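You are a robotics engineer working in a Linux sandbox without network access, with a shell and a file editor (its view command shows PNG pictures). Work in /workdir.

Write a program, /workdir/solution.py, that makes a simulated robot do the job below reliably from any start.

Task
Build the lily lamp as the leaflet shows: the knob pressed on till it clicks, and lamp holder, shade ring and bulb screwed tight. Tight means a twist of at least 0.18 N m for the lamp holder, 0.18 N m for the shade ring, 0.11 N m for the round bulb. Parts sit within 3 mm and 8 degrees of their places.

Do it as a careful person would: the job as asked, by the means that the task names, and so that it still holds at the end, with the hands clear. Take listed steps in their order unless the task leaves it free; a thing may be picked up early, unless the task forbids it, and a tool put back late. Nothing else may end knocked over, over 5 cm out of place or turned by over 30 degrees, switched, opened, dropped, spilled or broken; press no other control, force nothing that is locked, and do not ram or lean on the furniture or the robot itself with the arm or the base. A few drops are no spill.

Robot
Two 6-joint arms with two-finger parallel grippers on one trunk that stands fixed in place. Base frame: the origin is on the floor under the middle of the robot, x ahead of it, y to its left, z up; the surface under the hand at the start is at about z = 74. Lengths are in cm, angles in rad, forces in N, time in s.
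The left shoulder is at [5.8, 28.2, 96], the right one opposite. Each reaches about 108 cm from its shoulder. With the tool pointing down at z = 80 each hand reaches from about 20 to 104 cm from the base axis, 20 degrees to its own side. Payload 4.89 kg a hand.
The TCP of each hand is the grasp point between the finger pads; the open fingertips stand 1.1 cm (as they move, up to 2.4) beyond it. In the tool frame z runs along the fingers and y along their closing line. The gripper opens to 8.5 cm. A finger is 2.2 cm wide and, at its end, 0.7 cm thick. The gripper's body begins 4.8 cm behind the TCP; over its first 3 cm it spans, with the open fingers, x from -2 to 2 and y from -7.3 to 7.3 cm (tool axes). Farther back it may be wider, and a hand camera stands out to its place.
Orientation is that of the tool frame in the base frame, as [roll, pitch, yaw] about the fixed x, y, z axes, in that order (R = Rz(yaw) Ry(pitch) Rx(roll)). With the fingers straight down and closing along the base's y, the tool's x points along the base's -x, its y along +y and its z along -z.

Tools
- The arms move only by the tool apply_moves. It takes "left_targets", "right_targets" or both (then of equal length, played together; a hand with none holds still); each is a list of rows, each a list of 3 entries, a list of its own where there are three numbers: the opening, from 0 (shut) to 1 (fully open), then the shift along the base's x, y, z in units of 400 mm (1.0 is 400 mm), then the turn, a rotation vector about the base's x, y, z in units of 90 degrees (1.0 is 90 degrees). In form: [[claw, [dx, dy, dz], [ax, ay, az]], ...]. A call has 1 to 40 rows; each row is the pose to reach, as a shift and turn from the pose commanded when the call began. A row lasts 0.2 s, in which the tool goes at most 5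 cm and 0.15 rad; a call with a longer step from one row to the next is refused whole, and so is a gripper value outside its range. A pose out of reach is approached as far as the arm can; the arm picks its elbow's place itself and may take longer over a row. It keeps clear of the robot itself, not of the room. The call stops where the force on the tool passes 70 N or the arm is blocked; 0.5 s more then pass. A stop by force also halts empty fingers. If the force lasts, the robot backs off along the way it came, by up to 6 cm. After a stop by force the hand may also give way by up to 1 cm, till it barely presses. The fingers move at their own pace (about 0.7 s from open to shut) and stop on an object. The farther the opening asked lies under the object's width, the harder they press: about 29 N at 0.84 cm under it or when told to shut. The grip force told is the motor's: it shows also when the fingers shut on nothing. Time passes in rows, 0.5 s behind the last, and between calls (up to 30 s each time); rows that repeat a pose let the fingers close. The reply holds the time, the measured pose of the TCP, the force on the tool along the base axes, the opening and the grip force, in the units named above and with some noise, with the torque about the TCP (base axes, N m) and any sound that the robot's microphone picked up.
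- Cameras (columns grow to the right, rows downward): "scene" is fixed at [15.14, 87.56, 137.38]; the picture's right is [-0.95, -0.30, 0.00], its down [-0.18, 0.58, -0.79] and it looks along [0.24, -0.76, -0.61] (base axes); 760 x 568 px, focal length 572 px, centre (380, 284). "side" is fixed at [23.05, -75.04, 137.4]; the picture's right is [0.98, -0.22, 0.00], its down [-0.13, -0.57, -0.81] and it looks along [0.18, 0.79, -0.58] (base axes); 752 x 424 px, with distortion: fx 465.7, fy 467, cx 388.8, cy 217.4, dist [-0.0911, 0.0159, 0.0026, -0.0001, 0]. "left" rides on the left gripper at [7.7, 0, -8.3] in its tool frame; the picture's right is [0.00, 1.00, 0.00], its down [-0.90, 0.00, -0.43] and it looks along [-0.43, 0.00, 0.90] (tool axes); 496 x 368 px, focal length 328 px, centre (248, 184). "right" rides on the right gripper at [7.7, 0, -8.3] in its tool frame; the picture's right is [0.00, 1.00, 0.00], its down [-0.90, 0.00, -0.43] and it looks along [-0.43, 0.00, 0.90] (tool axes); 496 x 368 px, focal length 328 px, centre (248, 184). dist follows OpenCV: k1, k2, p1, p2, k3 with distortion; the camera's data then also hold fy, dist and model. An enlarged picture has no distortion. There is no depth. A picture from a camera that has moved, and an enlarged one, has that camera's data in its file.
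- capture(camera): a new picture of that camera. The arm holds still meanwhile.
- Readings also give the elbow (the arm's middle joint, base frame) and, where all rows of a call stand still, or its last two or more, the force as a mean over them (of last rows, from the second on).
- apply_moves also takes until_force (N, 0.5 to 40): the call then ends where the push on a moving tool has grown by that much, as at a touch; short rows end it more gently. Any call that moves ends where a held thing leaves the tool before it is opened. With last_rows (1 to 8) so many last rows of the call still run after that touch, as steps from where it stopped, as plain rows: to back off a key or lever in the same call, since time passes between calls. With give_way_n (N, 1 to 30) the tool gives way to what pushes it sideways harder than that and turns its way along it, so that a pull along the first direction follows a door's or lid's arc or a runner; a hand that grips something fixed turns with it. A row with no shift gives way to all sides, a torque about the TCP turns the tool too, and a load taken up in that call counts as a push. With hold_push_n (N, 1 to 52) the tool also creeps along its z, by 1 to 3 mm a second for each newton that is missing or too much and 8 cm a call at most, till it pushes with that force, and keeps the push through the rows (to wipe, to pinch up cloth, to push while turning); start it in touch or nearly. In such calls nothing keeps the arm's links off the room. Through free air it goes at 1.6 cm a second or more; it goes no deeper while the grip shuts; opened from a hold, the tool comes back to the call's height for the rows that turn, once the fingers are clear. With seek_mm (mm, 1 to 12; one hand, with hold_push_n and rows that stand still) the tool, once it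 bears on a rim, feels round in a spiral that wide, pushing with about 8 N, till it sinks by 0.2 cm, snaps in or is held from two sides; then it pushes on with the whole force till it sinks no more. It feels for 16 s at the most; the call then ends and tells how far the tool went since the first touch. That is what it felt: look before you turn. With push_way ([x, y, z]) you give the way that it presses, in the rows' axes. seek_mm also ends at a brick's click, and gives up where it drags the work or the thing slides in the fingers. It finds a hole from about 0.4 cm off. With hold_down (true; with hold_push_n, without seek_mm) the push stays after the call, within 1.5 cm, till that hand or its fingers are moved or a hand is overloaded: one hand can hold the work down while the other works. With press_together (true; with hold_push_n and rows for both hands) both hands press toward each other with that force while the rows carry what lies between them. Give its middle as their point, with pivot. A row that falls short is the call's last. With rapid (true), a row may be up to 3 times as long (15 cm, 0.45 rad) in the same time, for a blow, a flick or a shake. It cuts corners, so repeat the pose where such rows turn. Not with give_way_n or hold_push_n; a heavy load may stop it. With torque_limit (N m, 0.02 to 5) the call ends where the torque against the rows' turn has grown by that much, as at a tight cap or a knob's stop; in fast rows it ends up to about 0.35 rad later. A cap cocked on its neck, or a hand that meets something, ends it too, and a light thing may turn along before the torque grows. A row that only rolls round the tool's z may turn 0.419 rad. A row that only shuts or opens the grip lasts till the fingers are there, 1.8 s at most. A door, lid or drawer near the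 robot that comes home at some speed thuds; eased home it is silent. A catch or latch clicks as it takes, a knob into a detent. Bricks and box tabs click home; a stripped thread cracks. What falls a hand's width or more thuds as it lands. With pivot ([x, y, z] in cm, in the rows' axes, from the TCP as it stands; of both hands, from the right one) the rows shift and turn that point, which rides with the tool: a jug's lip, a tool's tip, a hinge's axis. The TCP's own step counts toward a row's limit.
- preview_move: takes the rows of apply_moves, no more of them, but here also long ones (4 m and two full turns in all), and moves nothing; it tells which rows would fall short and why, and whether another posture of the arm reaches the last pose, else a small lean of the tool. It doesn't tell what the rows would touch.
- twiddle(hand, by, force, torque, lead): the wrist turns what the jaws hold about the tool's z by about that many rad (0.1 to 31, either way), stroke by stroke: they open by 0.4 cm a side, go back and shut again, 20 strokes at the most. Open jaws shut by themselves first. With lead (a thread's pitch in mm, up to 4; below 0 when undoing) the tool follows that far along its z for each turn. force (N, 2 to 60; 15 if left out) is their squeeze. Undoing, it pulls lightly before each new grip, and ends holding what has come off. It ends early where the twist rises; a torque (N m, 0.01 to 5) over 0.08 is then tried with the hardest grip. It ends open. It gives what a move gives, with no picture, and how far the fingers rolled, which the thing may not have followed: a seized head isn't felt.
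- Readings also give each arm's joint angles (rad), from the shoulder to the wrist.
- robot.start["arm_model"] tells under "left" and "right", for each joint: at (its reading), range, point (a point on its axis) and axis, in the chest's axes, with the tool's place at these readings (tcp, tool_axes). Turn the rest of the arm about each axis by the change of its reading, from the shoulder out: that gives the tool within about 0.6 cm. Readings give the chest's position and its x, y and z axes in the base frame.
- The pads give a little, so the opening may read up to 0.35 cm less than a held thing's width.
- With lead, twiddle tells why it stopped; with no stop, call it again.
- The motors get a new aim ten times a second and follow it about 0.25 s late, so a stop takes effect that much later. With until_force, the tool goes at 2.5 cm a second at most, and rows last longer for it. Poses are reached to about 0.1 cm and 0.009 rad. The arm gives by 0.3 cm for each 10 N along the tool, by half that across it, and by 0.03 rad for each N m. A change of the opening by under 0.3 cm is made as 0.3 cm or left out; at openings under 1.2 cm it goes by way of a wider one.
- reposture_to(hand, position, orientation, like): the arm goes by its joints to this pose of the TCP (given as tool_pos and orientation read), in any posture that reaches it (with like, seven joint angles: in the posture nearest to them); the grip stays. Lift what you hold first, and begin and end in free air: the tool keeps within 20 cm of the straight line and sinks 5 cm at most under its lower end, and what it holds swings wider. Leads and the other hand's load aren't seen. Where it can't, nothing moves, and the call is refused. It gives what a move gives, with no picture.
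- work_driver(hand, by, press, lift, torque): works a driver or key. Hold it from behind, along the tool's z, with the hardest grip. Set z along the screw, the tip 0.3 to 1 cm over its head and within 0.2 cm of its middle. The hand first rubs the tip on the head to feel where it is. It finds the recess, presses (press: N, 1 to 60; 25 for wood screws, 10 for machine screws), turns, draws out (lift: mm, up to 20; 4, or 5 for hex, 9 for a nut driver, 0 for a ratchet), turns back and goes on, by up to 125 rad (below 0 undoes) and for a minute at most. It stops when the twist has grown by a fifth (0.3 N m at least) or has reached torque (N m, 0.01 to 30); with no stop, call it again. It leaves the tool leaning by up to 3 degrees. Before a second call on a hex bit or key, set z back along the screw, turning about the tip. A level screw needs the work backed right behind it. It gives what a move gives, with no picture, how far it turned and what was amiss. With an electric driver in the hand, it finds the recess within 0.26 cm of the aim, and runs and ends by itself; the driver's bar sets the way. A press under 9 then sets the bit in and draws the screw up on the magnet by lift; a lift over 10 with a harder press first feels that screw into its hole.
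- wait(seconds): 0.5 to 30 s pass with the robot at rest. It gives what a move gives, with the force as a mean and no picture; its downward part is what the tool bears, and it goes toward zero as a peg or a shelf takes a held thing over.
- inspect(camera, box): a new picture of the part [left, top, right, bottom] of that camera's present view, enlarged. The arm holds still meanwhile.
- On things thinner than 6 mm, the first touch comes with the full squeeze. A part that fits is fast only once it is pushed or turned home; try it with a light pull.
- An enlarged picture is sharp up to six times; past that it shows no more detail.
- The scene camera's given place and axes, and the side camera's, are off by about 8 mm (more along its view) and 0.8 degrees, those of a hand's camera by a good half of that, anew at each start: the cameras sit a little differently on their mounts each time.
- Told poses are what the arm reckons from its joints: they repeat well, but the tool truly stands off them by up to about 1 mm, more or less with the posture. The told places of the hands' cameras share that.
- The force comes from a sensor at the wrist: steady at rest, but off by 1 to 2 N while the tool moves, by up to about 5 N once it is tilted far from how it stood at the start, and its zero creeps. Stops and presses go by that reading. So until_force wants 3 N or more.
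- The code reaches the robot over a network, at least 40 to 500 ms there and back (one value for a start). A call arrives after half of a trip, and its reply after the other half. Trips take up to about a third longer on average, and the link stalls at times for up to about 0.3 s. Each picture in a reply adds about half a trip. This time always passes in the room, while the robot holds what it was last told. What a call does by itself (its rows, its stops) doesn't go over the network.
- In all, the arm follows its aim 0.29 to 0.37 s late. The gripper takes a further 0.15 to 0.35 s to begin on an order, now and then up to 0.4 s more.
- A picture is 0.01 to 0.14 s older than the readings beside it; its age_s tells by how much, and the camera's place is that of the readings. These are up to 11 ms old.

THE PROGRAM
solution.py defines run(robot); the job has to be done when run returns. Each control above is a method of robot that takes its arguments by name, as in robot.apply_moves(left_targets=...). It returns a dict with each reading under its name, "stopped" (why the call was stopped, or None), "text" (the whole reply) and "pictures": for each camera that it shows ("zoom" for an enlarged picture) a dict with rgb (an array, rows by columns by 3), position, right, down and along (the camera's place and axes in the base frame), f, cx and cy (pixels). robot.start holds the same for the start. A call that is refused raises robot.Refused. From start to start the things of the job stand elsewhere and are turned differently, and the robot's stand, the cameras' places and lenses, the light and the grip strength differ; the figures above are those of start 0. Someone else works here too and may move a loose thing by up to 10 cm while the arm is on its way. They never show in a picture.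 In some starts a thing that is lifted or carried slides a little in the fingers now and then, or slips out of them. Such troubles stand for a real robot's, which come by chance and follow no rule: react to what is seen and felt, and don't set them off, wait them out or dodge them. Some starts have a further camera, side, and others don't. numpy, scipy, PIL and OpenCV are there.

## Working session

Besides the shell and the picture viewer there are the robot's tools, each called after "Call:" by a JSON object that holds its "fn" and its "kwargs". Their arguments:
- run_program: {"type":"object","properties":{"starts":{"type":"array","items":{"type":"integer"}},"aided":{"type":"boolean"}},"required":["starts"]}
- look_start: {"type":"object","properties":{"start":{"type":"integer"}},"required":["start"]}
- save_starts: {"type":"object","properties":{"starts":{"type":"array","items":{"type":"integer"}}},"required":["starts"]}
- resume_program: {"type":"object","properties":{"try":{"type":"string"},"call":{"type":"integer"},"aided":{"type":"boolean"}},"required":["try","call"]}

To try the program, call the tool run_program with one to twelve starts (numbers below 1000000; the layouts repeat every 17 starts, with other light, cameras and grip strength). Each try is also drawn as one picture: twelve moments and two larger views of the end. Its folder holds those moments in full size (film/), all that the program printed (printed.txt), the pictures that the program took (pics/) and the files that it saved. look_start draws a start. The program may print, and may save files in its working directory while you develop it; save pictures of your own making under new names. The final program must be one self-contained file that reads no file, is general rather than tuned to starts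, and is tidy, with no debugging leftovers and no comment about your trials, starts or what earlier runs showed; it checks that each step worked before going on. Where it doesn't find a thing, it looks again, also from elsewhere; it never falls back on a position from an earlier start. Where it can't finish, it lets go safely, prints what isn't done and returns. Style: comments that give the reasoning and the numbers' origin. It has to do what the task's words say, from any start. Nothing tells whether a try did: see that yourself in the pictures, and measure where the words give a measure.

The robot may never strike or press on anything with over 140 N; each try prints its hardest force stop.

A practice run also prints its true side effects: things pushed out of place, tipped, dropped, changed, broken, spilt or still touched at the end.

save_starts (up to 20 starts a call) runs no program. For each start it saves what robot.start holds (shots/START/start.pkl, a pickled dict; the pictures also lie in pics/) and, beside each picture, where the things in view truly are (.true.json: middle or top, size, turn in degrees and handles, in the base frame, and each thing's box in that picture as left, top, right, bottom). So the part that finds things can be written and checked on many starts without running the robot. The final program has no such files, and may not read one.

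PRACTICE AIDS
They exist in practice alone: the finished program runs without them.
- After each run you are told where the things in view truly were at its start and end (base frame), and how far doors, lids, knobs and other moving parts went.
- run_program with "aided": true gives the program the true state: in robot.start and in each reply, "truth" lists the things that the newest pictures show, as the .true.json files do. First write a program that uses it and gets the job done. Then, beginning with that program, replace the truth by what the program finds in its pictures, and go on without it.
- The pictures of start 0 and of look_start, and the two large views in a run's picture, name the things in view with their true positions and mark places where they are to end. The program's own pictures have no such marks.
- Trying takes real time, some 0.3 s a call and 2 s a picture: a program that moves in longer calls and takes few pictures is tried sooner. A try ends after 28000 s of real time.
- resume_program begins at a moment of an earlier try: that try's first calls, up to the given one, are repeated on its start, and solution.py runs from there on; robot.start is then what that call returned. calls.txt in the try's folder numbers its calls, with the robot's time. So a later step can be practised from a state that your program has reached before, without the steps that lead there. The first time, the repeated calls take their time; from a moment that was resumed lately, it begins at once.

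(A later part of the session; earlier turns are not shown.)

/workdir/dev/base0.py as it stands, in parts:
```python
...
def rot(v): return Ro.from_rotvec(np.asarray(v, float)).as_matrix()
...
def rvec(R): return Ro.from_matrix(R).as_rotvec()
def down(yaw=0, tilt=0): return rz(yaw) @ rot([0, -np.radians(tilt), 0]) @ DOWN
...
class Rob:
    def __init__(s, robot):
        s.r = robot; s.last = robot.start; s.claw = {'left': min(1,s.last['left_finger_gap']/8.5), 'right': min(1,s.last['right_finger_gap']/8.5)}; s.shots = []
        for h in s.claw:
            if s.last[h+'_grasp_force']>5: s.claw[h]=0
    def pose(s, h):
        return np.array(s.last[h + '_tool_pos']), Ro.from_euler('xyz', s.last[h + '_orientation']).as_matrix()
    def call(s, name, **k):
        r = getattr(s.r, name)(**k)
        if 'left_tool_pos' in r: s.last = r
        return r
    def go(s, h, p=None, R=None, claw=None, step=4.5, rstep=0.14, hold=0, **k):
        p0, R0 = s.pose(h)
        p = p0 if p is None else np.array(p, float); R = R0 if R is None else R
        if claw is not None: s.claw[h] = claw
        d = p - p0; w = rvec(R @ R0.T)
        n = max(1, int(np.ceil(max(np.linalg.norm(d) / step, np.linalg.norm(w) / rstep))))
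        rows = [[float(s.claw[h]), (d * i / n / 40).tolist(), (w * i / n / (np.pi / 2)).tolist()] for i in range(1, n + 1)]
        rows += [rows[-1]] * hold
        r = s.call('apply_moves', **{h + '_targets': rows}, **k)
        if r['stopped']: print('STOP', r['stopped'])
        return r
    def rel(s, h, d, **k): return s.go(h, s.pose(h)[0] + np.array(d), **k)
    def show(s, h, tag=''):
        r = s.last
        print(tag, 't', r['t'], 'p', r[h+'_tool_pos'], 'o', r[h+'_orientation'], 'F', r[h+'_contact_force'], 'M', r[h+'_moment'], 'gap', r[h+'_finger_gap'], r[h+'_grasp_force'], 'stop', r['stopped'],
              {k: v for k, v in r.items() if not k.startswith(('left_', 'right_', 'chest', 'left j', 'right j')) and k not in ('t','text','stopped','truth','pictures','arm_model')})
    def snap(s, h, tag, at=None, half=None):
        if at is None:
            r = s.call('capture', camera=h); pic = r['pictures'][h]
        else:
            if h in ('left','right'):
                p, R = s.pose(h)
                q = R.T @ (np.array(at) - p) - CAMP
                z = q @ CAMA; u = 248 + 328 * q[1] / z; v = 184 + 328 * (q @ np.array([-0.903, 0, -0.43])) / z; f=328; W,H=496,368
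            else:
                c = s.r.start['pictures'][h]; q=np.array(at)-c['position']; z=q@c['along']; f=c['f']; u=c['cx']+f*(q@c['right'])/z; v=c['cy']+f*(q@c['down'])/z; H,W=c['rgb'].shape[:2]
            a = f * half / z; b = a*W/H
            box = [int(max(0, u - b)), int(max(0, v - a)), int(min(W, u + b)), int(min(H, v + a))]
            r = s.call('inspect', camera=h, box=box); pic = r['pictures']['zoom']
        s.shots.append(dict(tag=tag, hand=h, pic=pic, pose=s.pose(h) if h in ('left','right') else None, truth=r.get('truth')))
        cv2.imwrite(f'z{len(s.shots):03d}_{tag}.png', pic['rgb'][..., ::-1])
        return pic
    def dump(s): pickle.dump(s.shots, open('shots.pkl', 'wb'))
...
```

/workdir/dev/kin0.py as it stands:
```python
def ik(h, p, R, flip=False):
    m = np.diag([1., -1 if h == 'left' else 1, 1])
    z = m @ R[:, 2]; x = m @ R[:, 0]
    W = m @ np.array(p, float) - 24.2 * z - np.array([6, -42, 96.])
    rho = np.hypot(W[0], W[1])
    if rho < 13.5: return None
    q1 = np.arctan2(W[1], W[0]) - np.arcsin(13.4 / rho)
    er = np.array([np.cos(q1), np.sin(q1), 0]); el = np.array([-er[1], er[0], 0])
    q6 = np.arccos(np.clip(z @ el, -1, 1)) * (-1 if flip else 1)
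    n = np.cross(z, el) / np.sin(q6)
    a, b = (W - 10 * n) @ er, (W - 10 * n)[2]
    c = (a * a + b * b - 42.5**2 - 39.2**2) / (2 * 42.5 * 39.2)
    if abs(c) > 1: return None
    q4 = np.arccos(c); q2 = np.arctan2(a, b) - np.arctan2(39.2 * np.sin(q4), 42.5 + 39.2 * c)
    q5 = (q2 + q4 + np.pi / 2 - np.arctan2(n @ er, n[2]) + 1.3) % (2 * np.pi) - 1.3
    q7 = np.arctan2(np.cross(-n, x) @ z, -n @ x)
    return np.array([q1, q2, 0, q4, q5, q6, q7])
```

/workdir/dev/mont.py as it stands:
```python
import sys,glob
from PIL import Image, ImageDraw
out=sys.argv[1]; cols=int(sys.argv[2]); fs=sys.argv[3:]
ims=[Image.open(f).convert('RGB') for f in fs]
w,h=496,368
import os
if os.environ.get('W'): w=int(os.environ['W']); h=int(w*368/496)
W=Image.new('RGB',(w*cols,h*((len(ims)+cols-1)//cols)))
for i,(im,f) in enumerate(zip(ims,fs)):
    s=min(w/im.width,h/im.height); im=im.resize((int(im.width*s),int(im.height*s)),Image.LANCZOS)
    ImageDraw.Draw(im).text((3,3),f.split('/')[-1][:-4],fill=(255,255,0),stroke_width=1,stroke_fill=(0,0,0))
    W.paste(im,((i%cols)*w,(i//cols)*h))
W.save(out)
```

View /workdir/v/a.png

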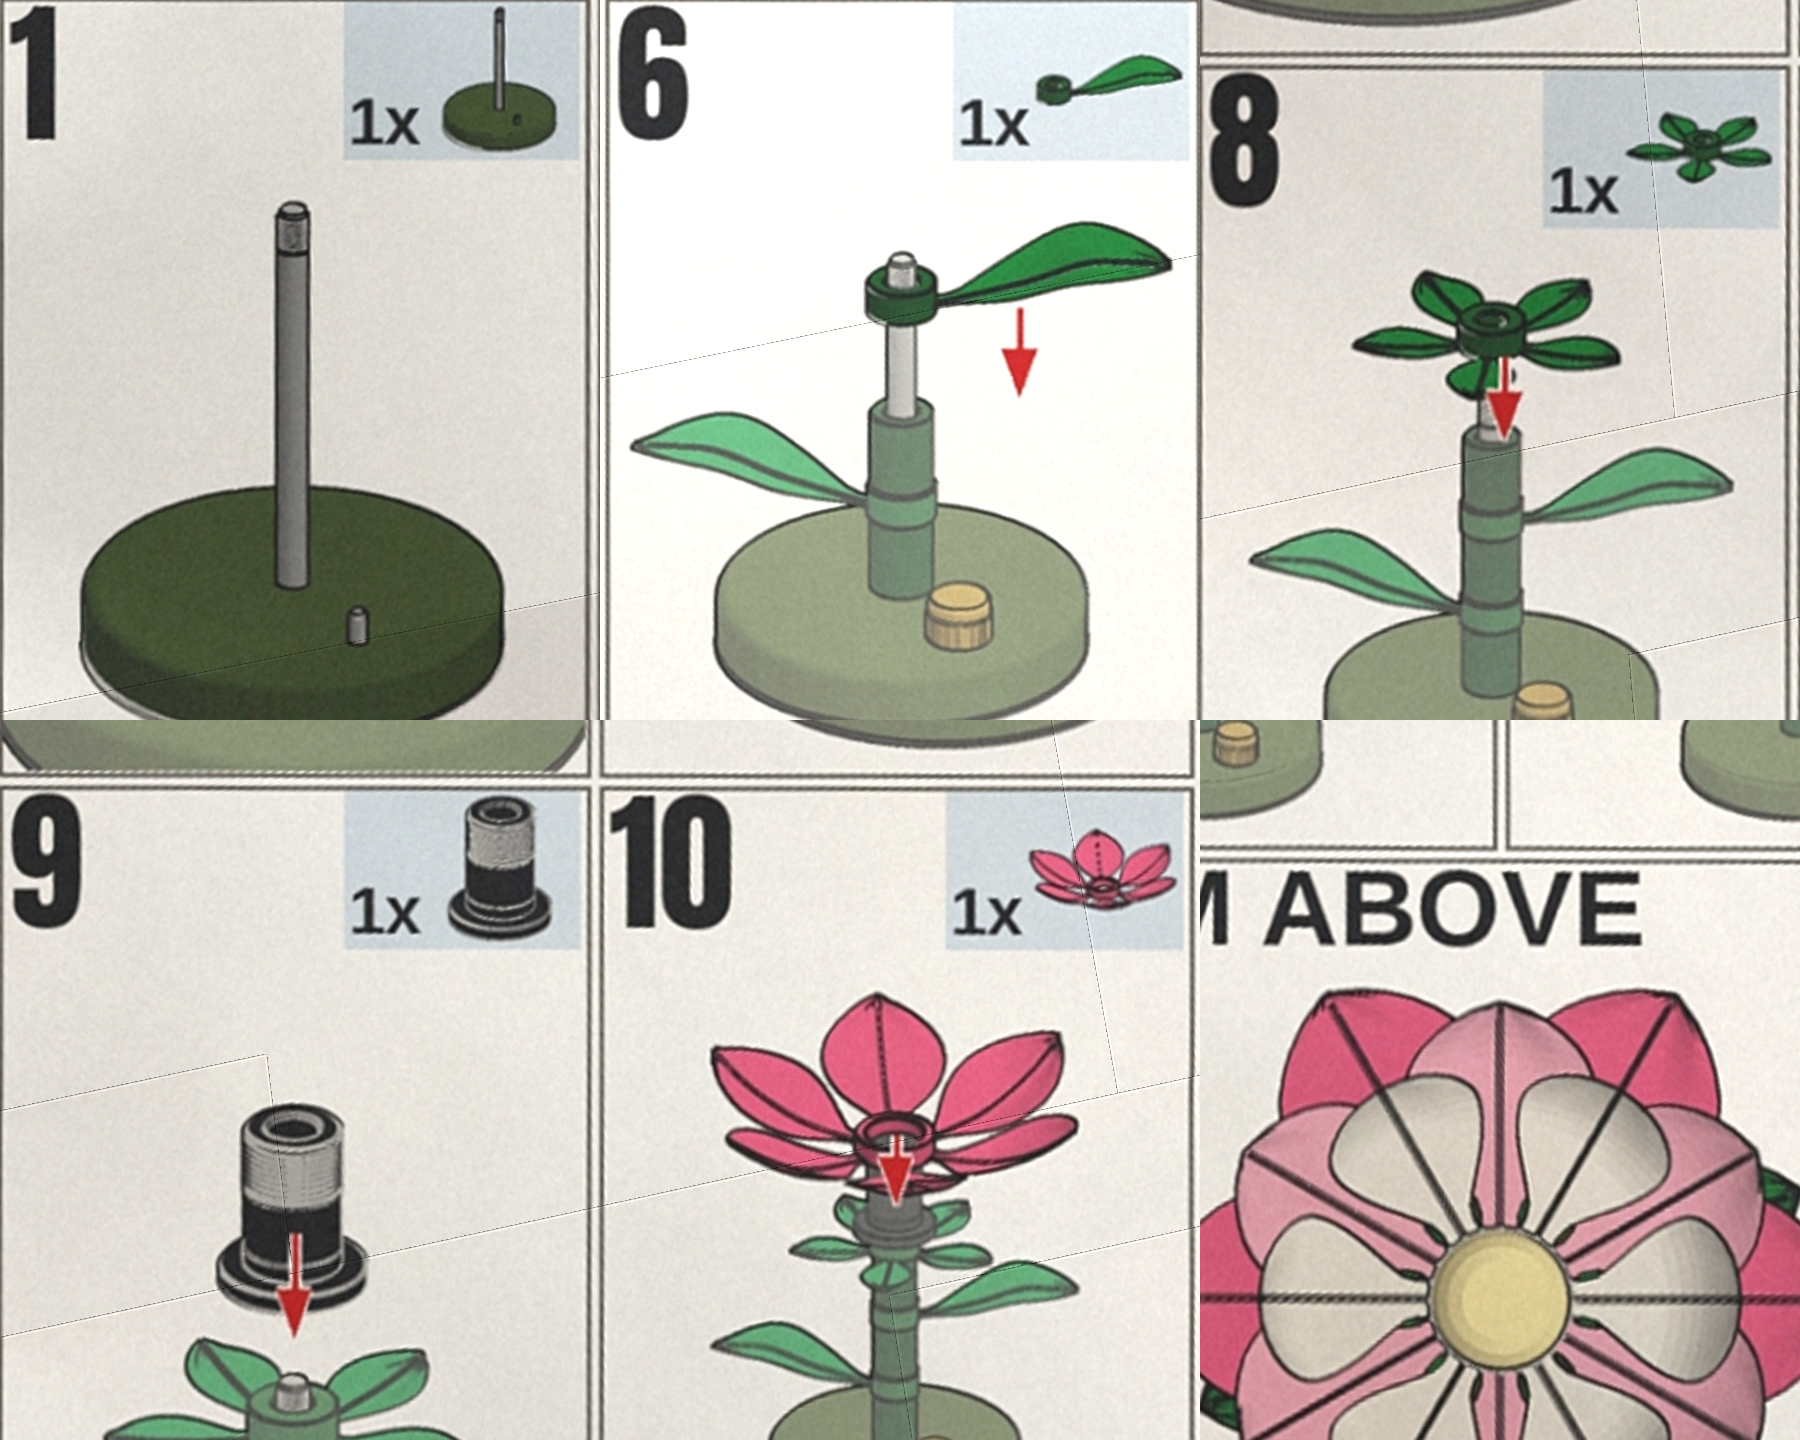

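```bash
cd /workdir
cat > dev/e4.py <<'EOF'
def tipof(g): return np.interp(g,[0,1.2,2.2,3.2,4.2,5.5,8.5],[2.39,2.43,2.41,2.33,2.21,2.0,1.1])
F=np.array([59,0.]); L='left'; Rr='right'
def pick(b,h,xy,w,zt,yaw,z0=74.9):
    z=z0+zt+tipof(w)
    b.go(h,[*b.pose(h)[0][:2],100]); b.go(h,[*xy,100],down(yaw),claw=(w+0.8)/8.5,hold=2)
    b.go(h,[*xy,z+1.5],down(yaw)); b.go(h,[*xy,z],down(yaw),until_force=4)
    b.go(h,claw=0,hold=4); b.show(h,'grip'); off=b.pose(h)[0][2]-z0
    b.go(h,[*xy,100],down(yaw)); return off
def side(b,tag,z,half=8): b.snap('scene',tag,[*F,z],half)
def put(b,h,xy,ztop,zend,off,yaw,w,tag,force=6,zmin=85.5):
    b.go(h,[*xy,max(100,ztop+off+2)],down(yaw)); b.go(h,[*xy,ztop+off+0.5],down(yaw),hold=2); b.go(h,[*xy,ztop+off+0.5],down(yaw),hold=1)
    b.go(h,[*xy,max(zmin,zend+off)],down(yaw),step=0.3,until_force=force); b.show(h,tag+' put'); print('   bottom at',b.pose(h)[0][2]-off)
def free(b,h,w,tag,z):
    b.go(h,claw=(w+0.8)/8.5,hold=4); b.show(h,tag+' open'); b.rel(h,[0,0,12]); side(b,tag,z)
def run(robot):
    b = Rob(robot)
    b.go(Rr,[40,-40,105])
    sh=F+[-2.44,-3.49]
    off=pick(b,L,[49.4,20.8],2.2,0.9,-125)
    put(b,L,sh,78.2,76.8,off,-125,2.2,'knob',5,0)
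    for f in (10,20,30):
        b.go(L,b.pose(L)[0]-[0,0,0.8],step=0.1,until_force=10); b.show(L,'press'); print('   bottom at',b.pose(L)[0][2]-off)
    free(b,L,2.2,'knob',78)
    off=pick(b,L,[46.2,-3.2],2.2,2.0,90)
    put(b,L,F,89.8,76.9,off,0,2.2,'sleeve1'); free(b,L,2.2,'sleeve1',82)
    a=np.radians(24); off=pick(b,L,[42.3-4.05*np.cos(a),35.8-4.05*np.sin(a)],2.4,0.4,24)
    put(b,L,F,89.8,79.7,off,110,2.4,'leaf1'); free(b,L,2.4,'leaf1',82)
    off=pick(b,L,[37.1,-5.1],2.2,2.0,90,74.0)
    put(b,L,F,89.8,80.9,off,0,2.2,'sleeve2'); free(b,L,2.2,'sleeve2',82)
    a=np.radians(164); off=pick(b,L,[41-4.05*np.cos(a),22.2-4.05*np.sin(a)],2.4,0.4,-16)
    put(b,L,F,89.8,83.7,off,110,2.4,'leaf2'); free(b,L,2.4,'leaf2',82)
    # lying sleeve: axis along azimuth 95-90?
    print([t for t in b.last.get('truth') or [] if 'sleeve' in t['name']])
    b.go(L,[35.4,9.6,100],down(95),claw=3/8.5); b.snap(L,'lying')
    b.dump()
EOF
cat dev/base0.py dev/kin0.py dev/e4.py > solution.py; sed -i "s/if r\['stopped'\]: print('STOP', r\['stopped'\])/if r['stopped'] and 'as much as was asked' not in r['stopped']: print('STOP', r['stopped'])/; s/'stop', r\['stopped'\],/'stop', (r['stopped'] or '')[11:50],/" dev/base0.py;cat dev/base0.py dev/kin0.py dev/e4.py > solution.py
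```

```text
(no output)
```

Call:
{"fn": "run_program", "kwargs": {"starts": [9], "aided": true}}

```text
start 9: the program crashed; ended at 75 s after 53 calls; force stops 0; side effects: none; picture: runs/008_start9/film.png
truly, at the start (base frame, cm): lamp foot middle [59.0, 0.0, 82.4], turned -90.0 degrees; stem sleeve middle [35.4, 9.6, 75.1], turned 95.0 degrees; stem leaf middle [42.3, 35.8, 76.2], turned 24.0 degrees; stem sleeve middle [37.1, -5.1, 75.4], turned -164.0 degrees; stem leaf middle [41.0, 22.2, 76.2], turned 164.0 degrees; stem sleeve middle [46.2, -3.2, 76.3], turned -5.0 degrees; green star calyx middle [66.5, 13.0, 75.5], turned -90.0 degrees; large petal whorl middle [61.0, 31.5, 76.8], turned -90.0 degrees; medium petal whorl middle [63.0, -18.5, 77.1], turned -90.0 degrees; small petal whorl middle [45.9, -39.8, 77.3], turned 128.0 degrees; lamp holder middle [45.6, 3.2, 77.3], turned -158.0 degrees; shade ring middle [46.4, 14.5, 75.5], turned -80.0 degrees; round bulb middle [50.7, -21.0, 76.5], turned -13.0 degrees; dimmer knob middle [49.4, 20.8, 75.7], turned 21.0 degrees; red lead middle [66.7, -54.5, 74.3]; lamp work board middle [56.0, 0.0, 75.2], turned -90.0 degrees
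truly, at the end (base frame, cm): lamp foot middle [59.0, 0.0, 82.4], turned -90.0 degrees; stem sleeve middle [35.4, 9.6, 75.1], turned 95.0 degrees; stem leaf middle [42.3, 35.8, 76.2], turned 24.0 degrees; stem sleeve middle [37.1, -5.1, 75.4], turned -164.0 degrees; stem leaf middle [41.0, 22.2, 76.2], turned 164.0 degrees; stem sleeve middle [46.2, -3.2, 76.3], turned -5.0 degrees; green star calyx middle [66.5, 13.0, 75.5], turned -90.0 degrees; large petal whorl middle [61.0, 31.5, 76.8], turned -90.0 degrees; medium petal whorl middle [63.0, -18.5, 77.1], turned -90.0 degrees; small petal whorl middle [45.9, -39.8, 77.3], turned 128.0 degrees; lamp holder middle [45.6, 3.2, 77.3], turned -158.0 degrees; shade ring middle [46.4, 14.5, 75.5], turned -80.0 degrees; round bulb middle [50.6, -21.6, 76.5], turned -56.0 degrees; dimmer knob middle [56.4, -3.4, 78.0], turned 20.0 degrees; lamp work board middle [56.0, 0.0, 75.2], turned -90.0 degrees; red lead middle [66.7, -54.5, 74.3]
 as far along as the tool got"}
   bottom at 78.02
knob open t 29.7 p [56.54, -3.55, 81.3] o [3.14, -0.002, 0.962] F [-0.1, -0.8, 0.1] M [0.11, -0.01, 0.0] gap 3.03 0.0 stop  {}
grip t 39.8 p [50.36, -3.54, 99.62] o [-3.133, -0.004, -0.51] F [-0.3, -0.7, -0.3] M [0.08, -0.03, -0.01] gap 0.0 29.0 stop  {}
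sleeve1 put t 44.4 p [50.18, -3.84, 99.73] o [-3.124, -0.002, -0.517] F [0.4, -0.7, 0.4] M [0.09, 0.08, 0.0] gap 0.0 28.7 stop  {'left hand out of reach, approached as far as the arm can': 'row 1 (row 1: joint 6 at its end (1 is at the shoulder); short by 0.4 cm and 0.07 rad)'}
   bottom at 75.01
sleeve1 open t 46.6 p [50.13, -3.88, 99.84] o [-3.124, -0.002, -0.517] F [0.5, -0.5, -0.4] M [0.06, 0.08, 0.0] gap 3.0 0.1 stop  {}
grip t 55.2 p [49.82, -3.61, 99.83] o [-3.115, -0.006, -0.525] F [0.3, -0.5, 0.3] M [0.05, 0.04, 0.0] gap 0.0 28.8 stop  {}
leaf1 put t 60.1 p [50.02, -3.89, 100.64] o [-3.098, -0.005, -0.525] F [0.3, -0.3, -0.4] M [0.02, 0.05, -0.01] gap 0.0 28.5 stop  {'left hand out of reach, approached as far as the arm can': 'row 2 (row 2: joint 6 at its end (1 is at the shoulder); short by 0.5 cm and 0.035 rad)'}
   bottom at 75.71000000000001
leaf1 open t 62.5 p [50.03, -3.89, 100.65] o [-3.096, 0.0, -0.532] F [0.3, -0.2, -1.4] M [0.01, 0.05, 0.0] gap 3.21 0.0 stop  {}
grip t 71.1 p [49.42, -4.11, 99.54] o [-3.087, -0.004, -0.541] F [0.6, -0.5, 0.4] M [0.06, 0.08, 0.0] gap 0.0 28.4 stop  {}
Traceback (most recent call last):
  File "solution.py", line 104, in run
    put(b,L,F,89.8,80.9,off,0,2.2,'sleeve2'); free(b,L,2.2,'sleeve2',82)
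    ~~~^^^^^^^^^^^^^^^^^^^^^^^^^^^^^^^^^^^^^
  File "solution.py", line 87, in put
    b.go(h,[*xy,max(zmin,zend+off)],down(yaw),step=0.3,until_force=force); b.show(h,tag+' put'); print('   bottom at',b.pose(h)[0][2]-off)
    ~~~~^^^^^^^^^^^^^^^^^^^^^^^^^^^^^^^^^^^^^^^^^^^^^^^^^^^^^^^^^^^^^^^^^
  File "solution.py", line 29, in go
    r = s.call('apply_moves', **{h + '_targets': rows}, **k)
  File "solution.py", line 18, in call
    r = getattr(s.r, name)(**k)
Refused: the rows must be a list of 1 to 40 entries
```

```bash
cd /workdir; d=$(ls -d runs/*|tail -1); head -12 $d/printed.txt | cut -c1-260 ; python3 dev/mont.py v/a.png 3 $d/z*.png; tail -1 $d/calls.txt
```

```text
grip t 12.3 p [49.47, 20.77, 78.2] o [-3.136, -0.002, 0.962] F [0.5, -0.2, -0.6] M [0.0, 0.06, 0.0] gap 2.16 36.1 stop  {}
knob put t 22.3 p [56.54, -3.5, 81.36] o [3.14, 0.0, 0.962] F [0.4, -0.4, -0.6] M [0.04, 0.06, 0.0] gap 2.16 35.7 stop row 5 (left hand): the force on the too {'stopped in row 5 (left hand)': "the force on the tool changed by as much as was asked; the commande
   bottom at 78.06
press t 24.1 p [56.51, -3.49, 81.33] o [3.138, -0.002, 0.962] F [-0.2, 0.1, 0.9] M [0.06, 0.06, 0.0] gap 2.16 35.8 stop row 6 (left hand): the force on the too {'stopped in row 6 (left hand)': "the force on the tool changed by as much as was asked; the command
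   bottom at 78.03
press t 25.9 p [56.51, -3.5, 81.32] o [-3.14, -0.004, 0.962] F [0.2, -0.4, -0.2] M [0.06, 0.03, -0.01] gap 2.16 36.1 stop row 6 (left hand): the force on the too {'stopped in row 6 (left hand)': "the force on the tool changed by as much as was asked; the comma
   bottom at 78.02
press t 27.6 p [56.5, -3.49, 81.32] o [3.14, -0.002, 0.962] F [0.3, -0.3, 0.2] M [0.05, 0.06, 0.01] gap 2.16 35.5 stop row 5 (left hand): the force on the too {'stopped in row 5 (left hand)': "the force on the tool changed by as much as was asked; the commande
   bottom at 78.02
knob open t 29.7 p [56.54, -3.55, 81.3] o [3.14, -0.002, 0.962] F [-0.1, -0.8, 0.1] M [0.11, -0.01, 0.0] gap 3.03 0.0 stop  {}
grip t 39.8 p [50.36, -3.54, 99.62] o [-3.133, -0.004, -0.51] F [-0.3, -0.7, -0.3] M [0.08, -0.03, -0.01] gap 0.0 29.0 stop  {}
sleeve1 put t 44.4 p [50.18, -3.84, 99.73] o [-3.124, -0.002, -0.517] F [0.4, -0.7, 0.4] M [0.09, 0.08, 0.0] gap 0.0 28.7 stop  {'left hand out of reach, approached as far as the arm can': 'row 1 (row 1: joint 6 at its end (1 is at the shoulder); short by 0.4 
52 74.8 s apply_moves
```

View /workdir/v/a.png

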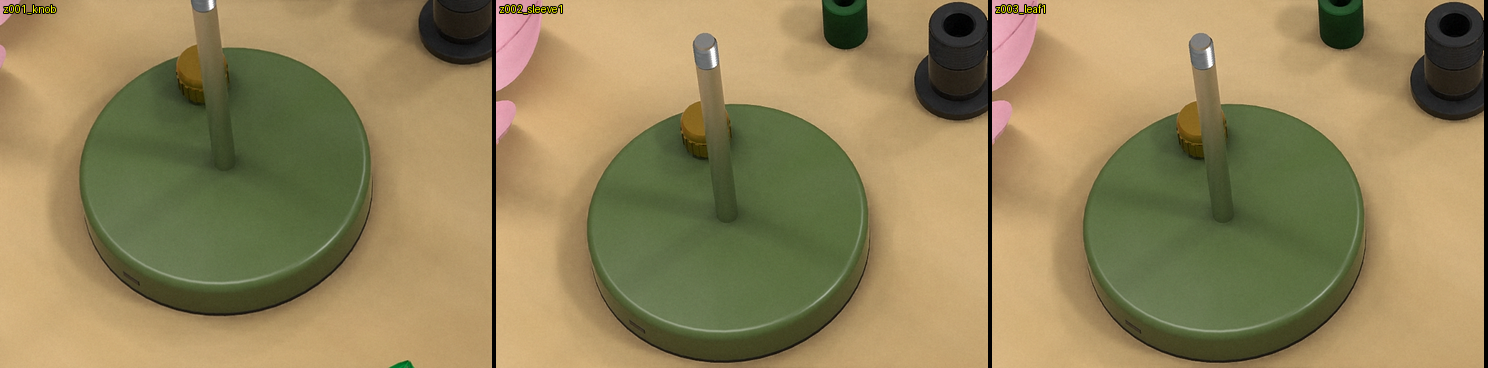

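```bash
cd /workdir; python3 - <<'EOF'
s=open('dev/base0.py').read()
old=s[s.index("        d = p - p0; w = rvec(R @ R0.T)"):s.index("        rows += [rows[-1]] * hold")]
new='''        d = p - p0
        ax=np.cross(R0[:,2],R[:,2]); sw=ax/max(1e-9,np.linalg.norm(ax))*np.arctan2(np.linalg.norm(ax),R0[:,2]@R[:,2])
        tw=rvec((rot(sw)@R0).T@R)[2]
        q0=s.last[h+'_joint angles'][6]; best=None
        for t in sorted((tw,tw+2*np.pi,tw-2*np.pi),key=abs):
            qs=[ik(h,p0+d*u,rot(sw*u)@R0@rot([0,0,t*u])) for u in np.linspace(0,1,20)]
            if any(q is None for q in qs): best=t; break
            if np.abs(np.unwrap([q0]+[q[6] for q in qs])).max()<3.03: best=t; break
        if best is None: print('NO WAY',p); best=tw
        n = max(1, int(np.ceil(max(np.linalg.norm(d) / step, np.hypot(np.linalg.norm(sw),best) / rstep))))
        n=min(n,40-hold)
        rows = [[float(s.claw[h]), (d * i / n / 40).tolist(), (rvec(rot(sw*i/n)@R0@rot([0,0,best*i/n])@R0.T) / (np.pi / 2)).tolist()] for i in range(1, n + 1)]
'''
s=s.replace(old,new).replace("rstep=0.14","rstep=0.145")
s=s.replace("if not k.startswith(('left_', 'right_', 'chest', 'left j', 'right j'))","if not k.startswith(('left_', 'right_', 'chest', 'left j', 'right j','stopped in'))")
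open('dev/base0.py','w').write(s)
s=open('dev/e4.py').read()
s=s.replace("sh=F+[-2.44,-3.49]","sh=F+[-2.6,-3.4]").replace("b.go(L,b.pose(L)[0]-[0,0,0.8],step=0.1,until_force=10)","b.go(L,b.pose(L)[0]-[0,0,1.2],step=0.1,until_force=f)")
s=s[:s.index("    # lying sleeve")]+'''
    # lying sleeve: axis along azimuth 5
    R=down(5,-20); c=np.array([35.4,9.6,75.1])
    b.go(L,[35.4,9.6,100],R,claw=3/8.5); b.go(L,c-R[:,2]*1.75+[0,0,2],R); b.go(L,c-R[:,2]*1.75+[0,0,0.2],R,until_force=4); b.go(L,claw=0,hold=4); b.show(L,'lying')
    b.rel(L,[0,0,15]); R=down(-60,70); c=np.array([45,10,76.3])
    b.go(L,c-R[:,2]*1.9+[0,0,12],R);b.go(L,c-R[:,2]*1.9+[0,0,1],R); b.go(L,c-R[:,2]*1.9-[0,0,0.5],R,step=0.2,until_force=4); b.show(L,'set')
    b.snap('scene','set',c,10)
    b.go(L,claw=3.2/8.5,hold=4); b.go(L,b.pose(L)[0]-R[:,2]*4);b.rel(L,[0,0,18]); b.snap('scene','set2',c,5)
    b.dump()
'''
s=s.replace("c=np.array([45,10,76.3])","c=np.array([49,21,76.3])")
open('dev/e4.py','w').write(s)
EOF
cat dev/base0.py dev/kin0.py dev/e4.py > solution.py
```

```text
(no output)
```

Call:
{"fn": "run_program", "kwargs": {"starts": [9], "aided": true}}

```text
start 9: the program ran to its end; ended at 166 s after 82 calls; force stops 1, the hardest at 90 N; side effects: none; picture: runs/009_start9/film.png
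truly, at the start (base frame, cm): lamp foot middle [59.0, 0.0, 82.4], turned -90.0 degrees; stem sleeve middle [35.4, 9.6, 75.1], turned 95.0 degrees; stem leaf middle [42.3, 35.8, 76.2], turned 24.0 degrees; stem sleeve middle [37.1, -5.1, 75.4], turned -164.0 degrees; stem leaf middle [41.0, 22.2, 76.2], turned 164.0 degrees; stem sleeve middle [46.2, -3.2, 76.3], turned -5.0 degrees; green star calyx middle [66.5, 13.0, 75.5], turned -90.0 degrees; large petal whorl middle [61.0, 31.5, 76.8], turned -90.0 degrees; medium petal whorl middle [63.0, -18.5, 77.1], turned -90.0 degrees; small petal whorl middle [45.9, -39.8, 77.3], turned 128.0 degrees; lamp holder middle [45.6, 3.2, 77.3], turned -158.0 degrees; shade ring middle [46.4, 14.5, 75.5], turned -80.0 degrees; round bulb middle [50.7, -21.0, 76.5], turned -13.0 degrees; dimmer knob middle [49.4, 20.8, 75.7], turned 21.0 degrees; red lead middle [66.7, -54.5, 74.3]; lamp work board middle [56.0, 0.0, 75.2], turned -90.0 degrees
truly, at the end (base frame, cm): lamp foot middle [58.5, 0.5, 82.4], turned -89.0 degrees; stem sleeve middle [49.0, 20.9, 76.3], turned 75.0 degrees; stem leaf middle [56.8, 4.1, 81.2], turned 115.0 degrees; stem sleeve middle [58.5, 0.5, 82.5], turned 106.0 degrees; stem leaf middle [59.9, -3.3, 85.2], turned -70.0 degrees; stem sleeve middle [58.5, 0.5, 78.5], turned -100.0 degrees; green star calyx middle [66.1, 13.5, 75.5], turned -90.0 degrees; large petal whorl middle [60.7, 31.7, 76.8], turned -90.0 degrees; medium petal whorl middle [62.8, -18.2, 77.1], turned -90.0 degrees; small petal whorl middle [45.7, -39.3, 77.3], turned 128.0 degrees; lamp holder middle [45.1, 3.7, 77.3], turned -158.0 degrees; shade ring middle [46.0, 14.8, 75.5], turned -80.0 degrees; round bulb middle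 [50.4, -21.4, 76.5], turned -63.0 degrees; dimmer knob middle [56.0, -2.9, 77.9], turned 21.0 degrees; lamp work board middle [55.4, 0.6, 75.2], turned -90.0 degrees; red lead middle [66.7, -54.5, 74.3]
op row 11 (left hand): the force on the to {'heard': 'snap'}
   bottom at 77.13000000000001
press t 30.7 p [56.4, -3.49, 80.43] o [3.14, 0.002, 0.96] F [-8.0, 2.7, 27.4] M [0.17, 0.31, -0.02] gap 2.16 35.7 stop  {}
   bottom at 77.13000000000001
knob open t 33.3 p [56.39, -3.49, 80.43] o [3.138, 0.002, 0.96] F [0.8, 0.0, 0.0] M [-0.02, 0.12, -0.01] gap 3.03 0.0 stop  {}
grip t 47.5 p [46.22, -3.2, 79.38] o [-3.138, -0.003, -1.569] F [0.4, 0.0, 0.5] M [-0.01, 0.09, 0.0] gap 2.19 35.8 stop  {}
sleeve1 put t 62.0 p [59.0, 0.0, 85.54] o [3.14, 0.002, 3.136] F [0.6, -0.5, 0.1] M [0.04, 0.08, 0.0] gap 2.19 36.3 stop  {}
   bottom at 81.06000000000002
sleeve1 open t 64.2 p [59.0, 0.01, 85.55] o [3.14, 0.002, 3.136] F [0.3, -0.5, 0.0] M [0.05, 0.04, 0.0] gap 3.09 0.0 stop  {}
grip t 75.0 p [38.7, 34.17, 77.62] o [3.142, 0.0, -2.719] F [0.3, -1.2, 0.7] M [0.15, 0.04, -0.01] gap 2.4 36.1 stop  {}
leaf1 put t 88.1 p [58.99, -0.01, 85.54] o [3.14, -0.001, -1.225] F [-0.2, -1.3, -0.1] M [0.14, -0.03, -0.01] gap 2.4 35.7 stop  {}
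   bottom at 82.82000000000001
leaf1 open t 90.4 p [58.98, -0.01, 85.54] o [-3.134, 0.0, -1.225] F [0.1, -1.0, 0.0] M [0.1, 0.03, 0.0] gap 3.21 0.0 stop  {}
grip t 100.3 p [37.05, -5.06, 78.41] o [-3.14, -0.002, -1.569] F [0.6, -0.3, 0.1] M [0.02, 0.1, 0.01] gap 2.13 35.6 stop  {}
sleeve2 put t 114.6 p [59.04, -0.01, 85.51] o [3.141, 0.0, -3.141] F [0.3, 0.2, 0.3] M [-0.05, 0.07, -0.02] gap 2.13 35.9 stop  {}
   bottom at 81.10000000000001
sleeve2 open t 116.7 p [59.04, -0.01, 85.51] o [3.141, 0.0, -3.141] F [0.1, 0.0, 0.2] M [-0.02, 0.03, -0.01] gap 3.03 0.0 stop  {}
grip t 126.8 p [44.89, 21.04, 77.67] o [-3.14, -0.003, 2.86] F [-0.1, 0.1, 0.1] M [-0.06, -0.03, -0.01] gap 2.4 35.9 stop  {}
leaf2 put t 140.5 p [59.01, 0.01, 86.67] o [-3.14, -0.004, -1.22] F [-0.4, -0.7, 3.6] M [0.06, 0.02, 0.0] gap 2.4 35.7 stop  {}
   bottom at 83.9
leaf2 open t 143.1 p [59.0, 0.02, 86.67] o [-3.14, -0.004, -1.22] F [0.2, -0.8, 0.0] M [0.08, 0.04, 0.0] gap 3.21 0.1 stop  {}
lying t 153.3 p [36.02, 9.62, 76.95] o [3.14, -0.347, -3.053] F [0.0, -0.2, -1.1] M [-0.03, 0.05, 0.0] gap 2.13 35.9 stop  {}
STOP stopped in row 3 (left hand): the force on the tool passed its limit at 90 N (the readings are from after the stop); the commanded pose is now the measured one
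set t 160.9 p [48.15, 22.63, 80.04] o [-3.11, 1.192, 2.127] F [-0.6, 0.1, 2.1] M [0.15, 0.12, -0.02] gap 2.13 35.8 stop row 2 (left hand): the force on the too {'stops so far': '1, the hardest at 90 N'}
```

```bash
cd /workdir; d=$(ls -d runs/*|tail -1); head -14 $d/printed.txt | cut -c1-260 ; python3 dev/mont.py v/a.png 4 $d/z*.png; tail -1 $d/calls.txt
```

```text
grip t 12.4 p [49.31, 20.78, 78.2] o [3.138, 0.0, 0.962] F [0.4, 0.0, 0.1] M [-0.03, 0.08, -0.02] gap 2.19 35.7 stop  {}
knob put t 21.2 p [56.4, -3.42, 81.15] o [3.14, 0.002, 0.962] F [0.4, -0.6, 0.0] M [0.07, 0.06, 0.0] gap 2.16 35.5 stop row 6 (left hand): the force on the too {}
   bottom at 77.85000000000001
press t 24.6 p [56.4, -3.46, 80.57] o [3.14, 0.002, 0.962] F [0.4, -0.8, 1.9] M [0.05, 0.04, -0.01] gap 2.16 35.8 stop row 13 (left hand): the force on the to {}
   bottom at 77.27
press t 27.4 p [56.38, -3.48, 80.43] o [3.138, 0.002, 0.962] F [0.9, -0.6, 0.1] M [0.01, 0.07, -0.01] gap 2.16 35.7 stop row 11 (left hand): the force on the to {'heard': 'snap'}
   bottom at 77.13000000000001
press t 30.7 p [56.4, -3.49, 80.43] o [3.14, 0.002, 0.96] F [-8.0, 2.7, 27.4] M [0.17, 0.31, -0.02] gap 2.16 35.7 stop  {}
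   bottom at 77.13000000000001
knob open t 33.3 p [56.39, -3.49, 80.43] o [3.138, 0.002, 0.96] F [0.8, 0.0, 0.0] M [-0.02, 0.12, -0.01] gap 3.03 0.0 stop  {}
grip t 47.5 p [46.22, -3.2, 79.38] o [-3.138, -0.003, -1.569] F [0.4, 0.0, 0.5] M [-0.01, 0.09, 0.0] gap 2.19 35.8 stop  {}
sleeve1 put t 62.0 p [59.0, 0.0, 85.54] o [3.14, 0.002, 3.136] F [0.6, -0.5, 0.1] M [0.04, 0.08, 0.0] gap 2.19 36.3 stop  {}
   bottom at 81.06000000000002
sleeve1 open t 64.2 p [59.0, 0.01, 85.55] o [3.14, 0.002, 3.136] F [0.3, -0.5, 0.0] M [0.05, 0.04, 0.0] gap 3.09 0.0 stop  {}
82 166.1 s inspect
```

View /workdir/v/a.png

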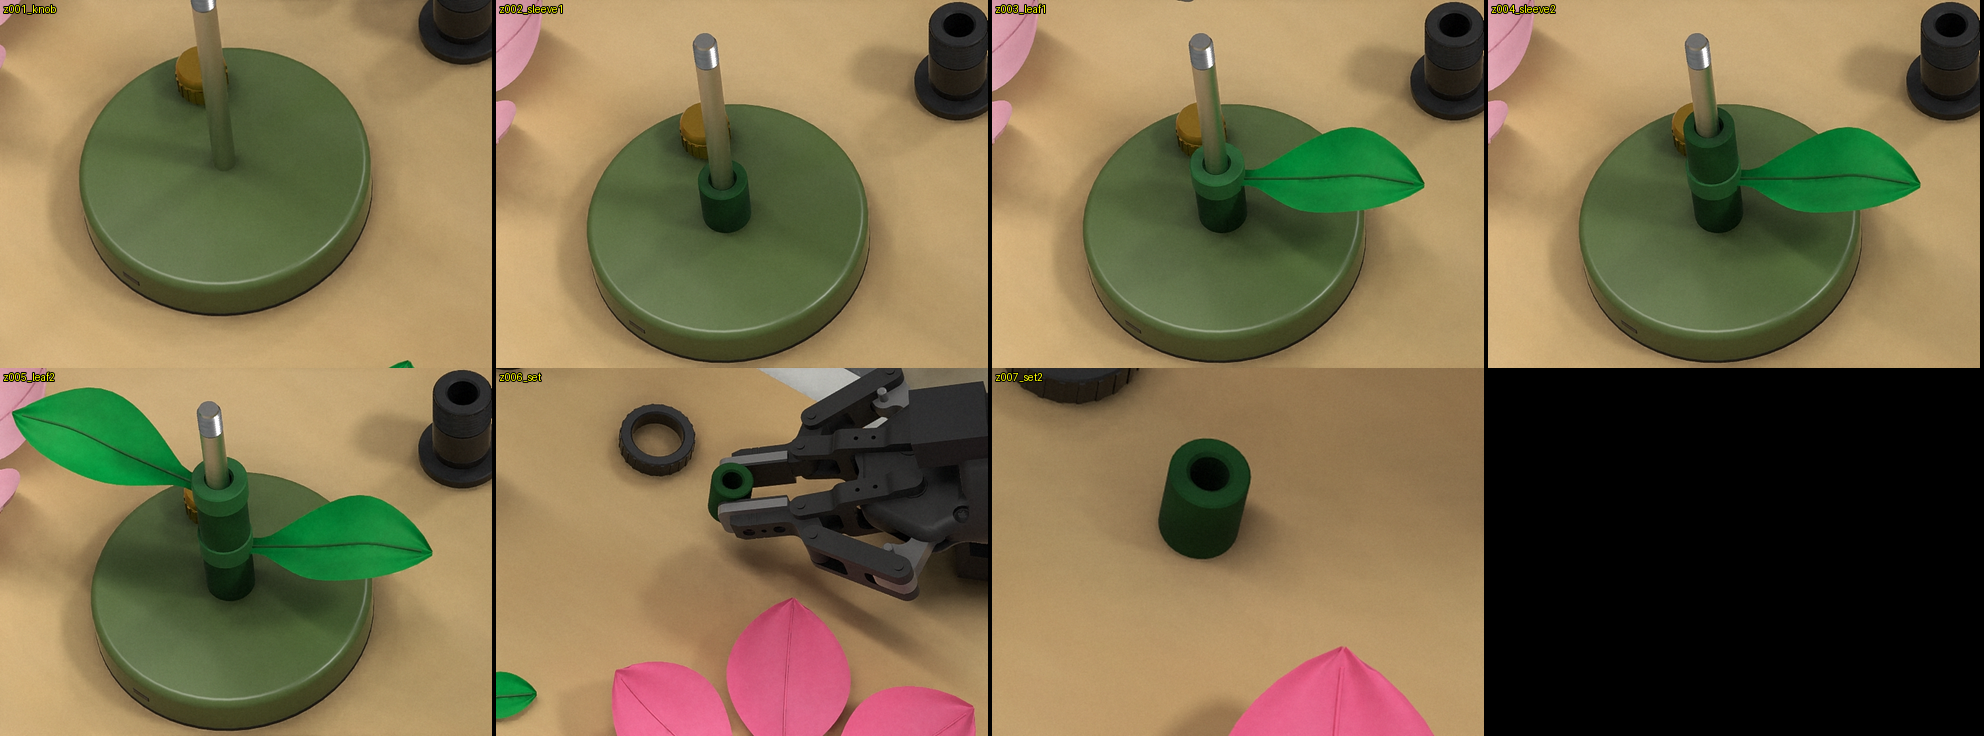

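```bash
cd /workdir; python3 - <<'EOF'
s=open('dev/e4.py').read()
open('dev/e4h.py','w').write(s[:s.index('def run')].replace("F=np.array([59,0.])","F=np.array([58.5,0.5])"))
s=open('dev/base0.py').read()
s=s.replace("s.r = robot; s.last = robot.start;","s.r = robot; s.last = robot.start if 'left_tool_pos' in robot.start else robot.wait(seconds=0.5); s.cams={};")
s=s.replace("c = s.r.start['pictures'][h];","c = s.cams.get(h) or s.cams.setdefault(h,s.r.capture(camera=h)['pictures'][h]);")
open('dev/base0.py','w').write(s)
EOF
cat > dev/e5.py <<'EOF'
def tr(b,*names):
    r=b.r.capture(camera='scene')
    print('   ',[(t['name'][:9],t['centre'],t['yaw'],t['tilt']) for t in r['truth'] if any(n in t['name'] for n in names)])
def run(robot):
    b = Rob(robot)
    off=pick(b,L,[49.0,20.9],2.2,2.0,90)
    put(b,L,F,89.8,85.1,off,0,2.2,'sleeve3'); free(b,L,2.2,'sleeve3',84)
    off=pick(b,L,[66.1,14.0],2.6,0.5,0)
    put(b,L,F,89.8,87.9,off,1,2.6,'calyx'); free(b,L,2.6,'calyx',84)
    off=pick(b,L,[45.1,3.7],2.6,3.2,90)
    put(b,L,F,89.8,88.8,off,0,2.6,'holder',4); side(b,'h',90,5)
    tr(b,'foot','leaf','calyx','holder')
    for i in range(3):
        r=b.call('twiddle',hand=L,by=6.3,force=20,torque=0.24,lead=1.5); b.show(L,'twiddle'); print('   bottom at',b.pose(L)[0][2]-off); print(r['text'][r['text'].index('chest axes'):]);print(r['stopped'])
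        tr(b,'foot','leaf','calyx','holder')
    side(b,'h',90,5)
EOF
cat dev/base0.py dev/kin0.py dev/e4h.py dev/e5.py > solution.py
```

```text
(no output)
```

Call:
{"fn": "resume_program", "kwargs": {"try": "runs/009_start9", "call": 82, "aided": true}}

```text
start 9: the program ran to its end; ended at 311 s after 46 calls; force stops 1, the hardest at 90 N; side effects: none; picture: runs/010_start9/film.png
truly, at the start (base frame, cm): lamp foot middle [59.0, 0.0, 82.4], turned -90.0 degrees; stem sleeve middle [35.4, 9.6, 75.1], turned 95.0 degrees; stem leaf middle [42.3, 35.8, 76.2], turned 24.0 degrees; stem sleeve middle [37.1, -5.1, 75.4], turned -164.0 degrees; stem leaf middle [41.0, 22.2, 76.2], turned 164.0 degrees; stem sleeve middle [46.2, -3.2, 76.3], turned -5.0 degrees; green star calyx middle [66.5, 13.0, 75.5], turned -90.0 degrees; large petal whorl middle [61.0, 31.5, 76.8], turned -90.0 degrees; medium petal whorl middle [63.0, -18.5, 77.1], turned -90.0 degrees; small petal whorl middle [45.9, -39.8, 77.3], turned 128.0 degrees; lamp holder middle [45.6, 3.2, 77.3], turned -158.0 degrees; shade ring middle [46.4, 14.5, 75.5], turned -80.0 degrees; round bulb middle [50.7, -21.0, 76.5], turned -13.0 degrees; dimmer knob middle [49.4, 20.8, 75.7], turned 21.0 degrees; red lead middle [66.7, -54.5, 74.3]; lamp work board middle [56.0, 0.0, 75.2], turned -90.0 degrees
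truly, at the end (base frame, cm): lamp foot middle [58.5, 0.5, 82.4], turned -90.0 degrees; stem sleeve middle [58.6, 0.5, 86.5], turned -15.0 degrees; stem leaf middle [56.8, 4.1, 81.2], turned 115.0 degrees; stem sleeve middle [58.5, 0.5, 82.5], turned 106.0 degrees; stem leaf middle [59.9, -3.3, 85.2], turned -70.0 degrees; stem sleeve middle [58.5, 0.5, 78.5], turned -100.0 degrees; green star calyx middle [58.5, 0.0, 88.5], turned -89.0 degrees; large petal whorl middle [60.7, 31.7, 76.8], turned -90.0 degrees; medium petal whorl middle [62.8, -18.2, 77.1], turned -90.0 degrees; small petal whorl middle [45.7, -39.3, 77.3], turned 128.0 degrees; lamp holder middle [58.5, 0.5, 91.7], turned 110.0 degrees; shade ring middle [46.0, 14.8, 75.5], turned -80.0 degrees; round bulb middle [50.4, -21.4, 76.5], turned -63.0 degrees; dimmer knob middle [55.9, -2.9, 77.9], turned 21.0 degrees; lamp work board middle [55.4, 0.6, 75.2], turned -90.0 degrees; lily lamp leaflet middle [87.5, 8.1, 87.3], turned -96.0 degrees
 [0.1, 0.3, 0.2] M [-0.05, 0.03, 0.0] gap 2.67 35.9 stop  {'stops so far': '1, the hardest at 90 N'}
holder put t 231.7 p [58.61, 0.49, 95.19] o [-3.14, 0.003, -3.14] F [0.9, -1.7, -0.1] M [-0.12, -0.13, -0.01] gap 2.67 35.7 stop row 5 (left hand): the force on the too {'stops so far': '1, the hardest at 90 N'}
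   bottom at 89.56
    [('lamp foot', [58.5, 0.5, 82.4], -89.0, 0), ('stem leaf', [56.8, 4.1, 81.2], 115.0, 0), ('stem leaf', [59.9, -3.3, 85.2], -70.0, 0), ('green sta', [58.5, 0.0, 88.5], -89.0, 0), ('lamp hold', [58.5, 0.5, 92.0], 112.0, 0), ('lily lamp', [87.5, 8.1, 87.3], -96.0, 0)]
twiddle t 252.2 p [58.52, 0.49, 95.07] o [3.134, -0.004, 0.0] F [-0.6, 0.2, -0.2] M [-0.09, -0.07, 0.0] gap 4.05 0.0 stop  {'stops so far': '1, the hardest at 90 N', 'fingers rolled': 6.283, 'strokes': 3}
   bottom at 89.44
chest axes: [[1.0, 0.0, 0.0], [0.0, 1.0, 0.0], [0.0, 0.0, 1.0]]
stops so far: 1, the hardest at 90 N
fingers rolled: 6.283
strokes: 3
None
    [('lamp foot', [58.5, 0.5, 82.4], -90.0, 0), ('stem leaf', [56.8, 4.1, 81.2], 115.0, 0), ('stem leaf', [59.9, -3.3, 85.2], -70.0, 0), ('green sta', [58.5, 0.0, 88.5], -89.0, 0), ('lamp hold', [58.5, 0.5, 91.9], 111.0, 0), ('lily lamp', [87.5, 8.1, 87.3], -96.0, 0)]
twiddle t 281.8 p [58.45, 0.5, 95.03] o [3.14, 0.005, -0.002] F [0.1, 0.4, -0.3] M [-0.08, 0.03, 0.0] gap 4.05 0.1 stop  {'stops so far': '1, the hardest at 90 N', 'fingers rolled': 6.283, 'strokes': 3}
   bottom at 89.4
chest axes: [[1.0, 0.0, 0.0], [0.0, 1.0, 0.0], [0.0, 0.0, 1.0]]
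stops so far: 1, the hardest at 90 N
fingers rolled: 6.283
strokes: 3
None
    [('lamp foot', [58.5, 0.5, 82.4], -90.0, 0), ('stem leaf', [56.8, 4.2, 81.2], 115.0, 0), ('stem leaf', [59.9, -3.3, 85.2], -70.0, 0), ('green sta', [58.5, 0.0, 88.5], -89.0, 0), ('lamp hold', [58.5, 0.5, 91.8], 111.0, 0), ('lily lamp', [87.5, 8.1, 87.3], -96.0, 0)]
twiddle t 310.8 p [58.5, 0.47, 94.92] o [-3.136, 0.005, -0.002] F [-0.7, -0.1, 0.5] M [-0.01, -0.08, 0.0] gap 3.96 0.1 stop  {'stops so far': '1, the hardest at 90 N', 'fingers rolled': 6.283, 'strokes': 3}
   bottom at 89.29
chest axes: [[1.0, 0.0, 0.0], [0.0, 1.0, 0.0], [0.0, 0.0, 1.0]]
stops so far: 1, the hardest at 90 N
fingers rolled: 6.283
strokes: 3
None
    [('lamp foot', [58.5, 0.5, 82.4], -90.0, 0), ('stem leaf', [56.8, 4.1, 81.2], 115.0, 0), ('stem leaf', [59.9, -3.3, 85.2], -70.0, 0), ('green sta', [58.5, 0.0, 88.5], -89.0, 0), ('lamp hold', [58.5, 0.5, 91.7], 110.0, 0), ('lily lamp', [87.5, 8.1, 87.3], -96.0, 0)]
```

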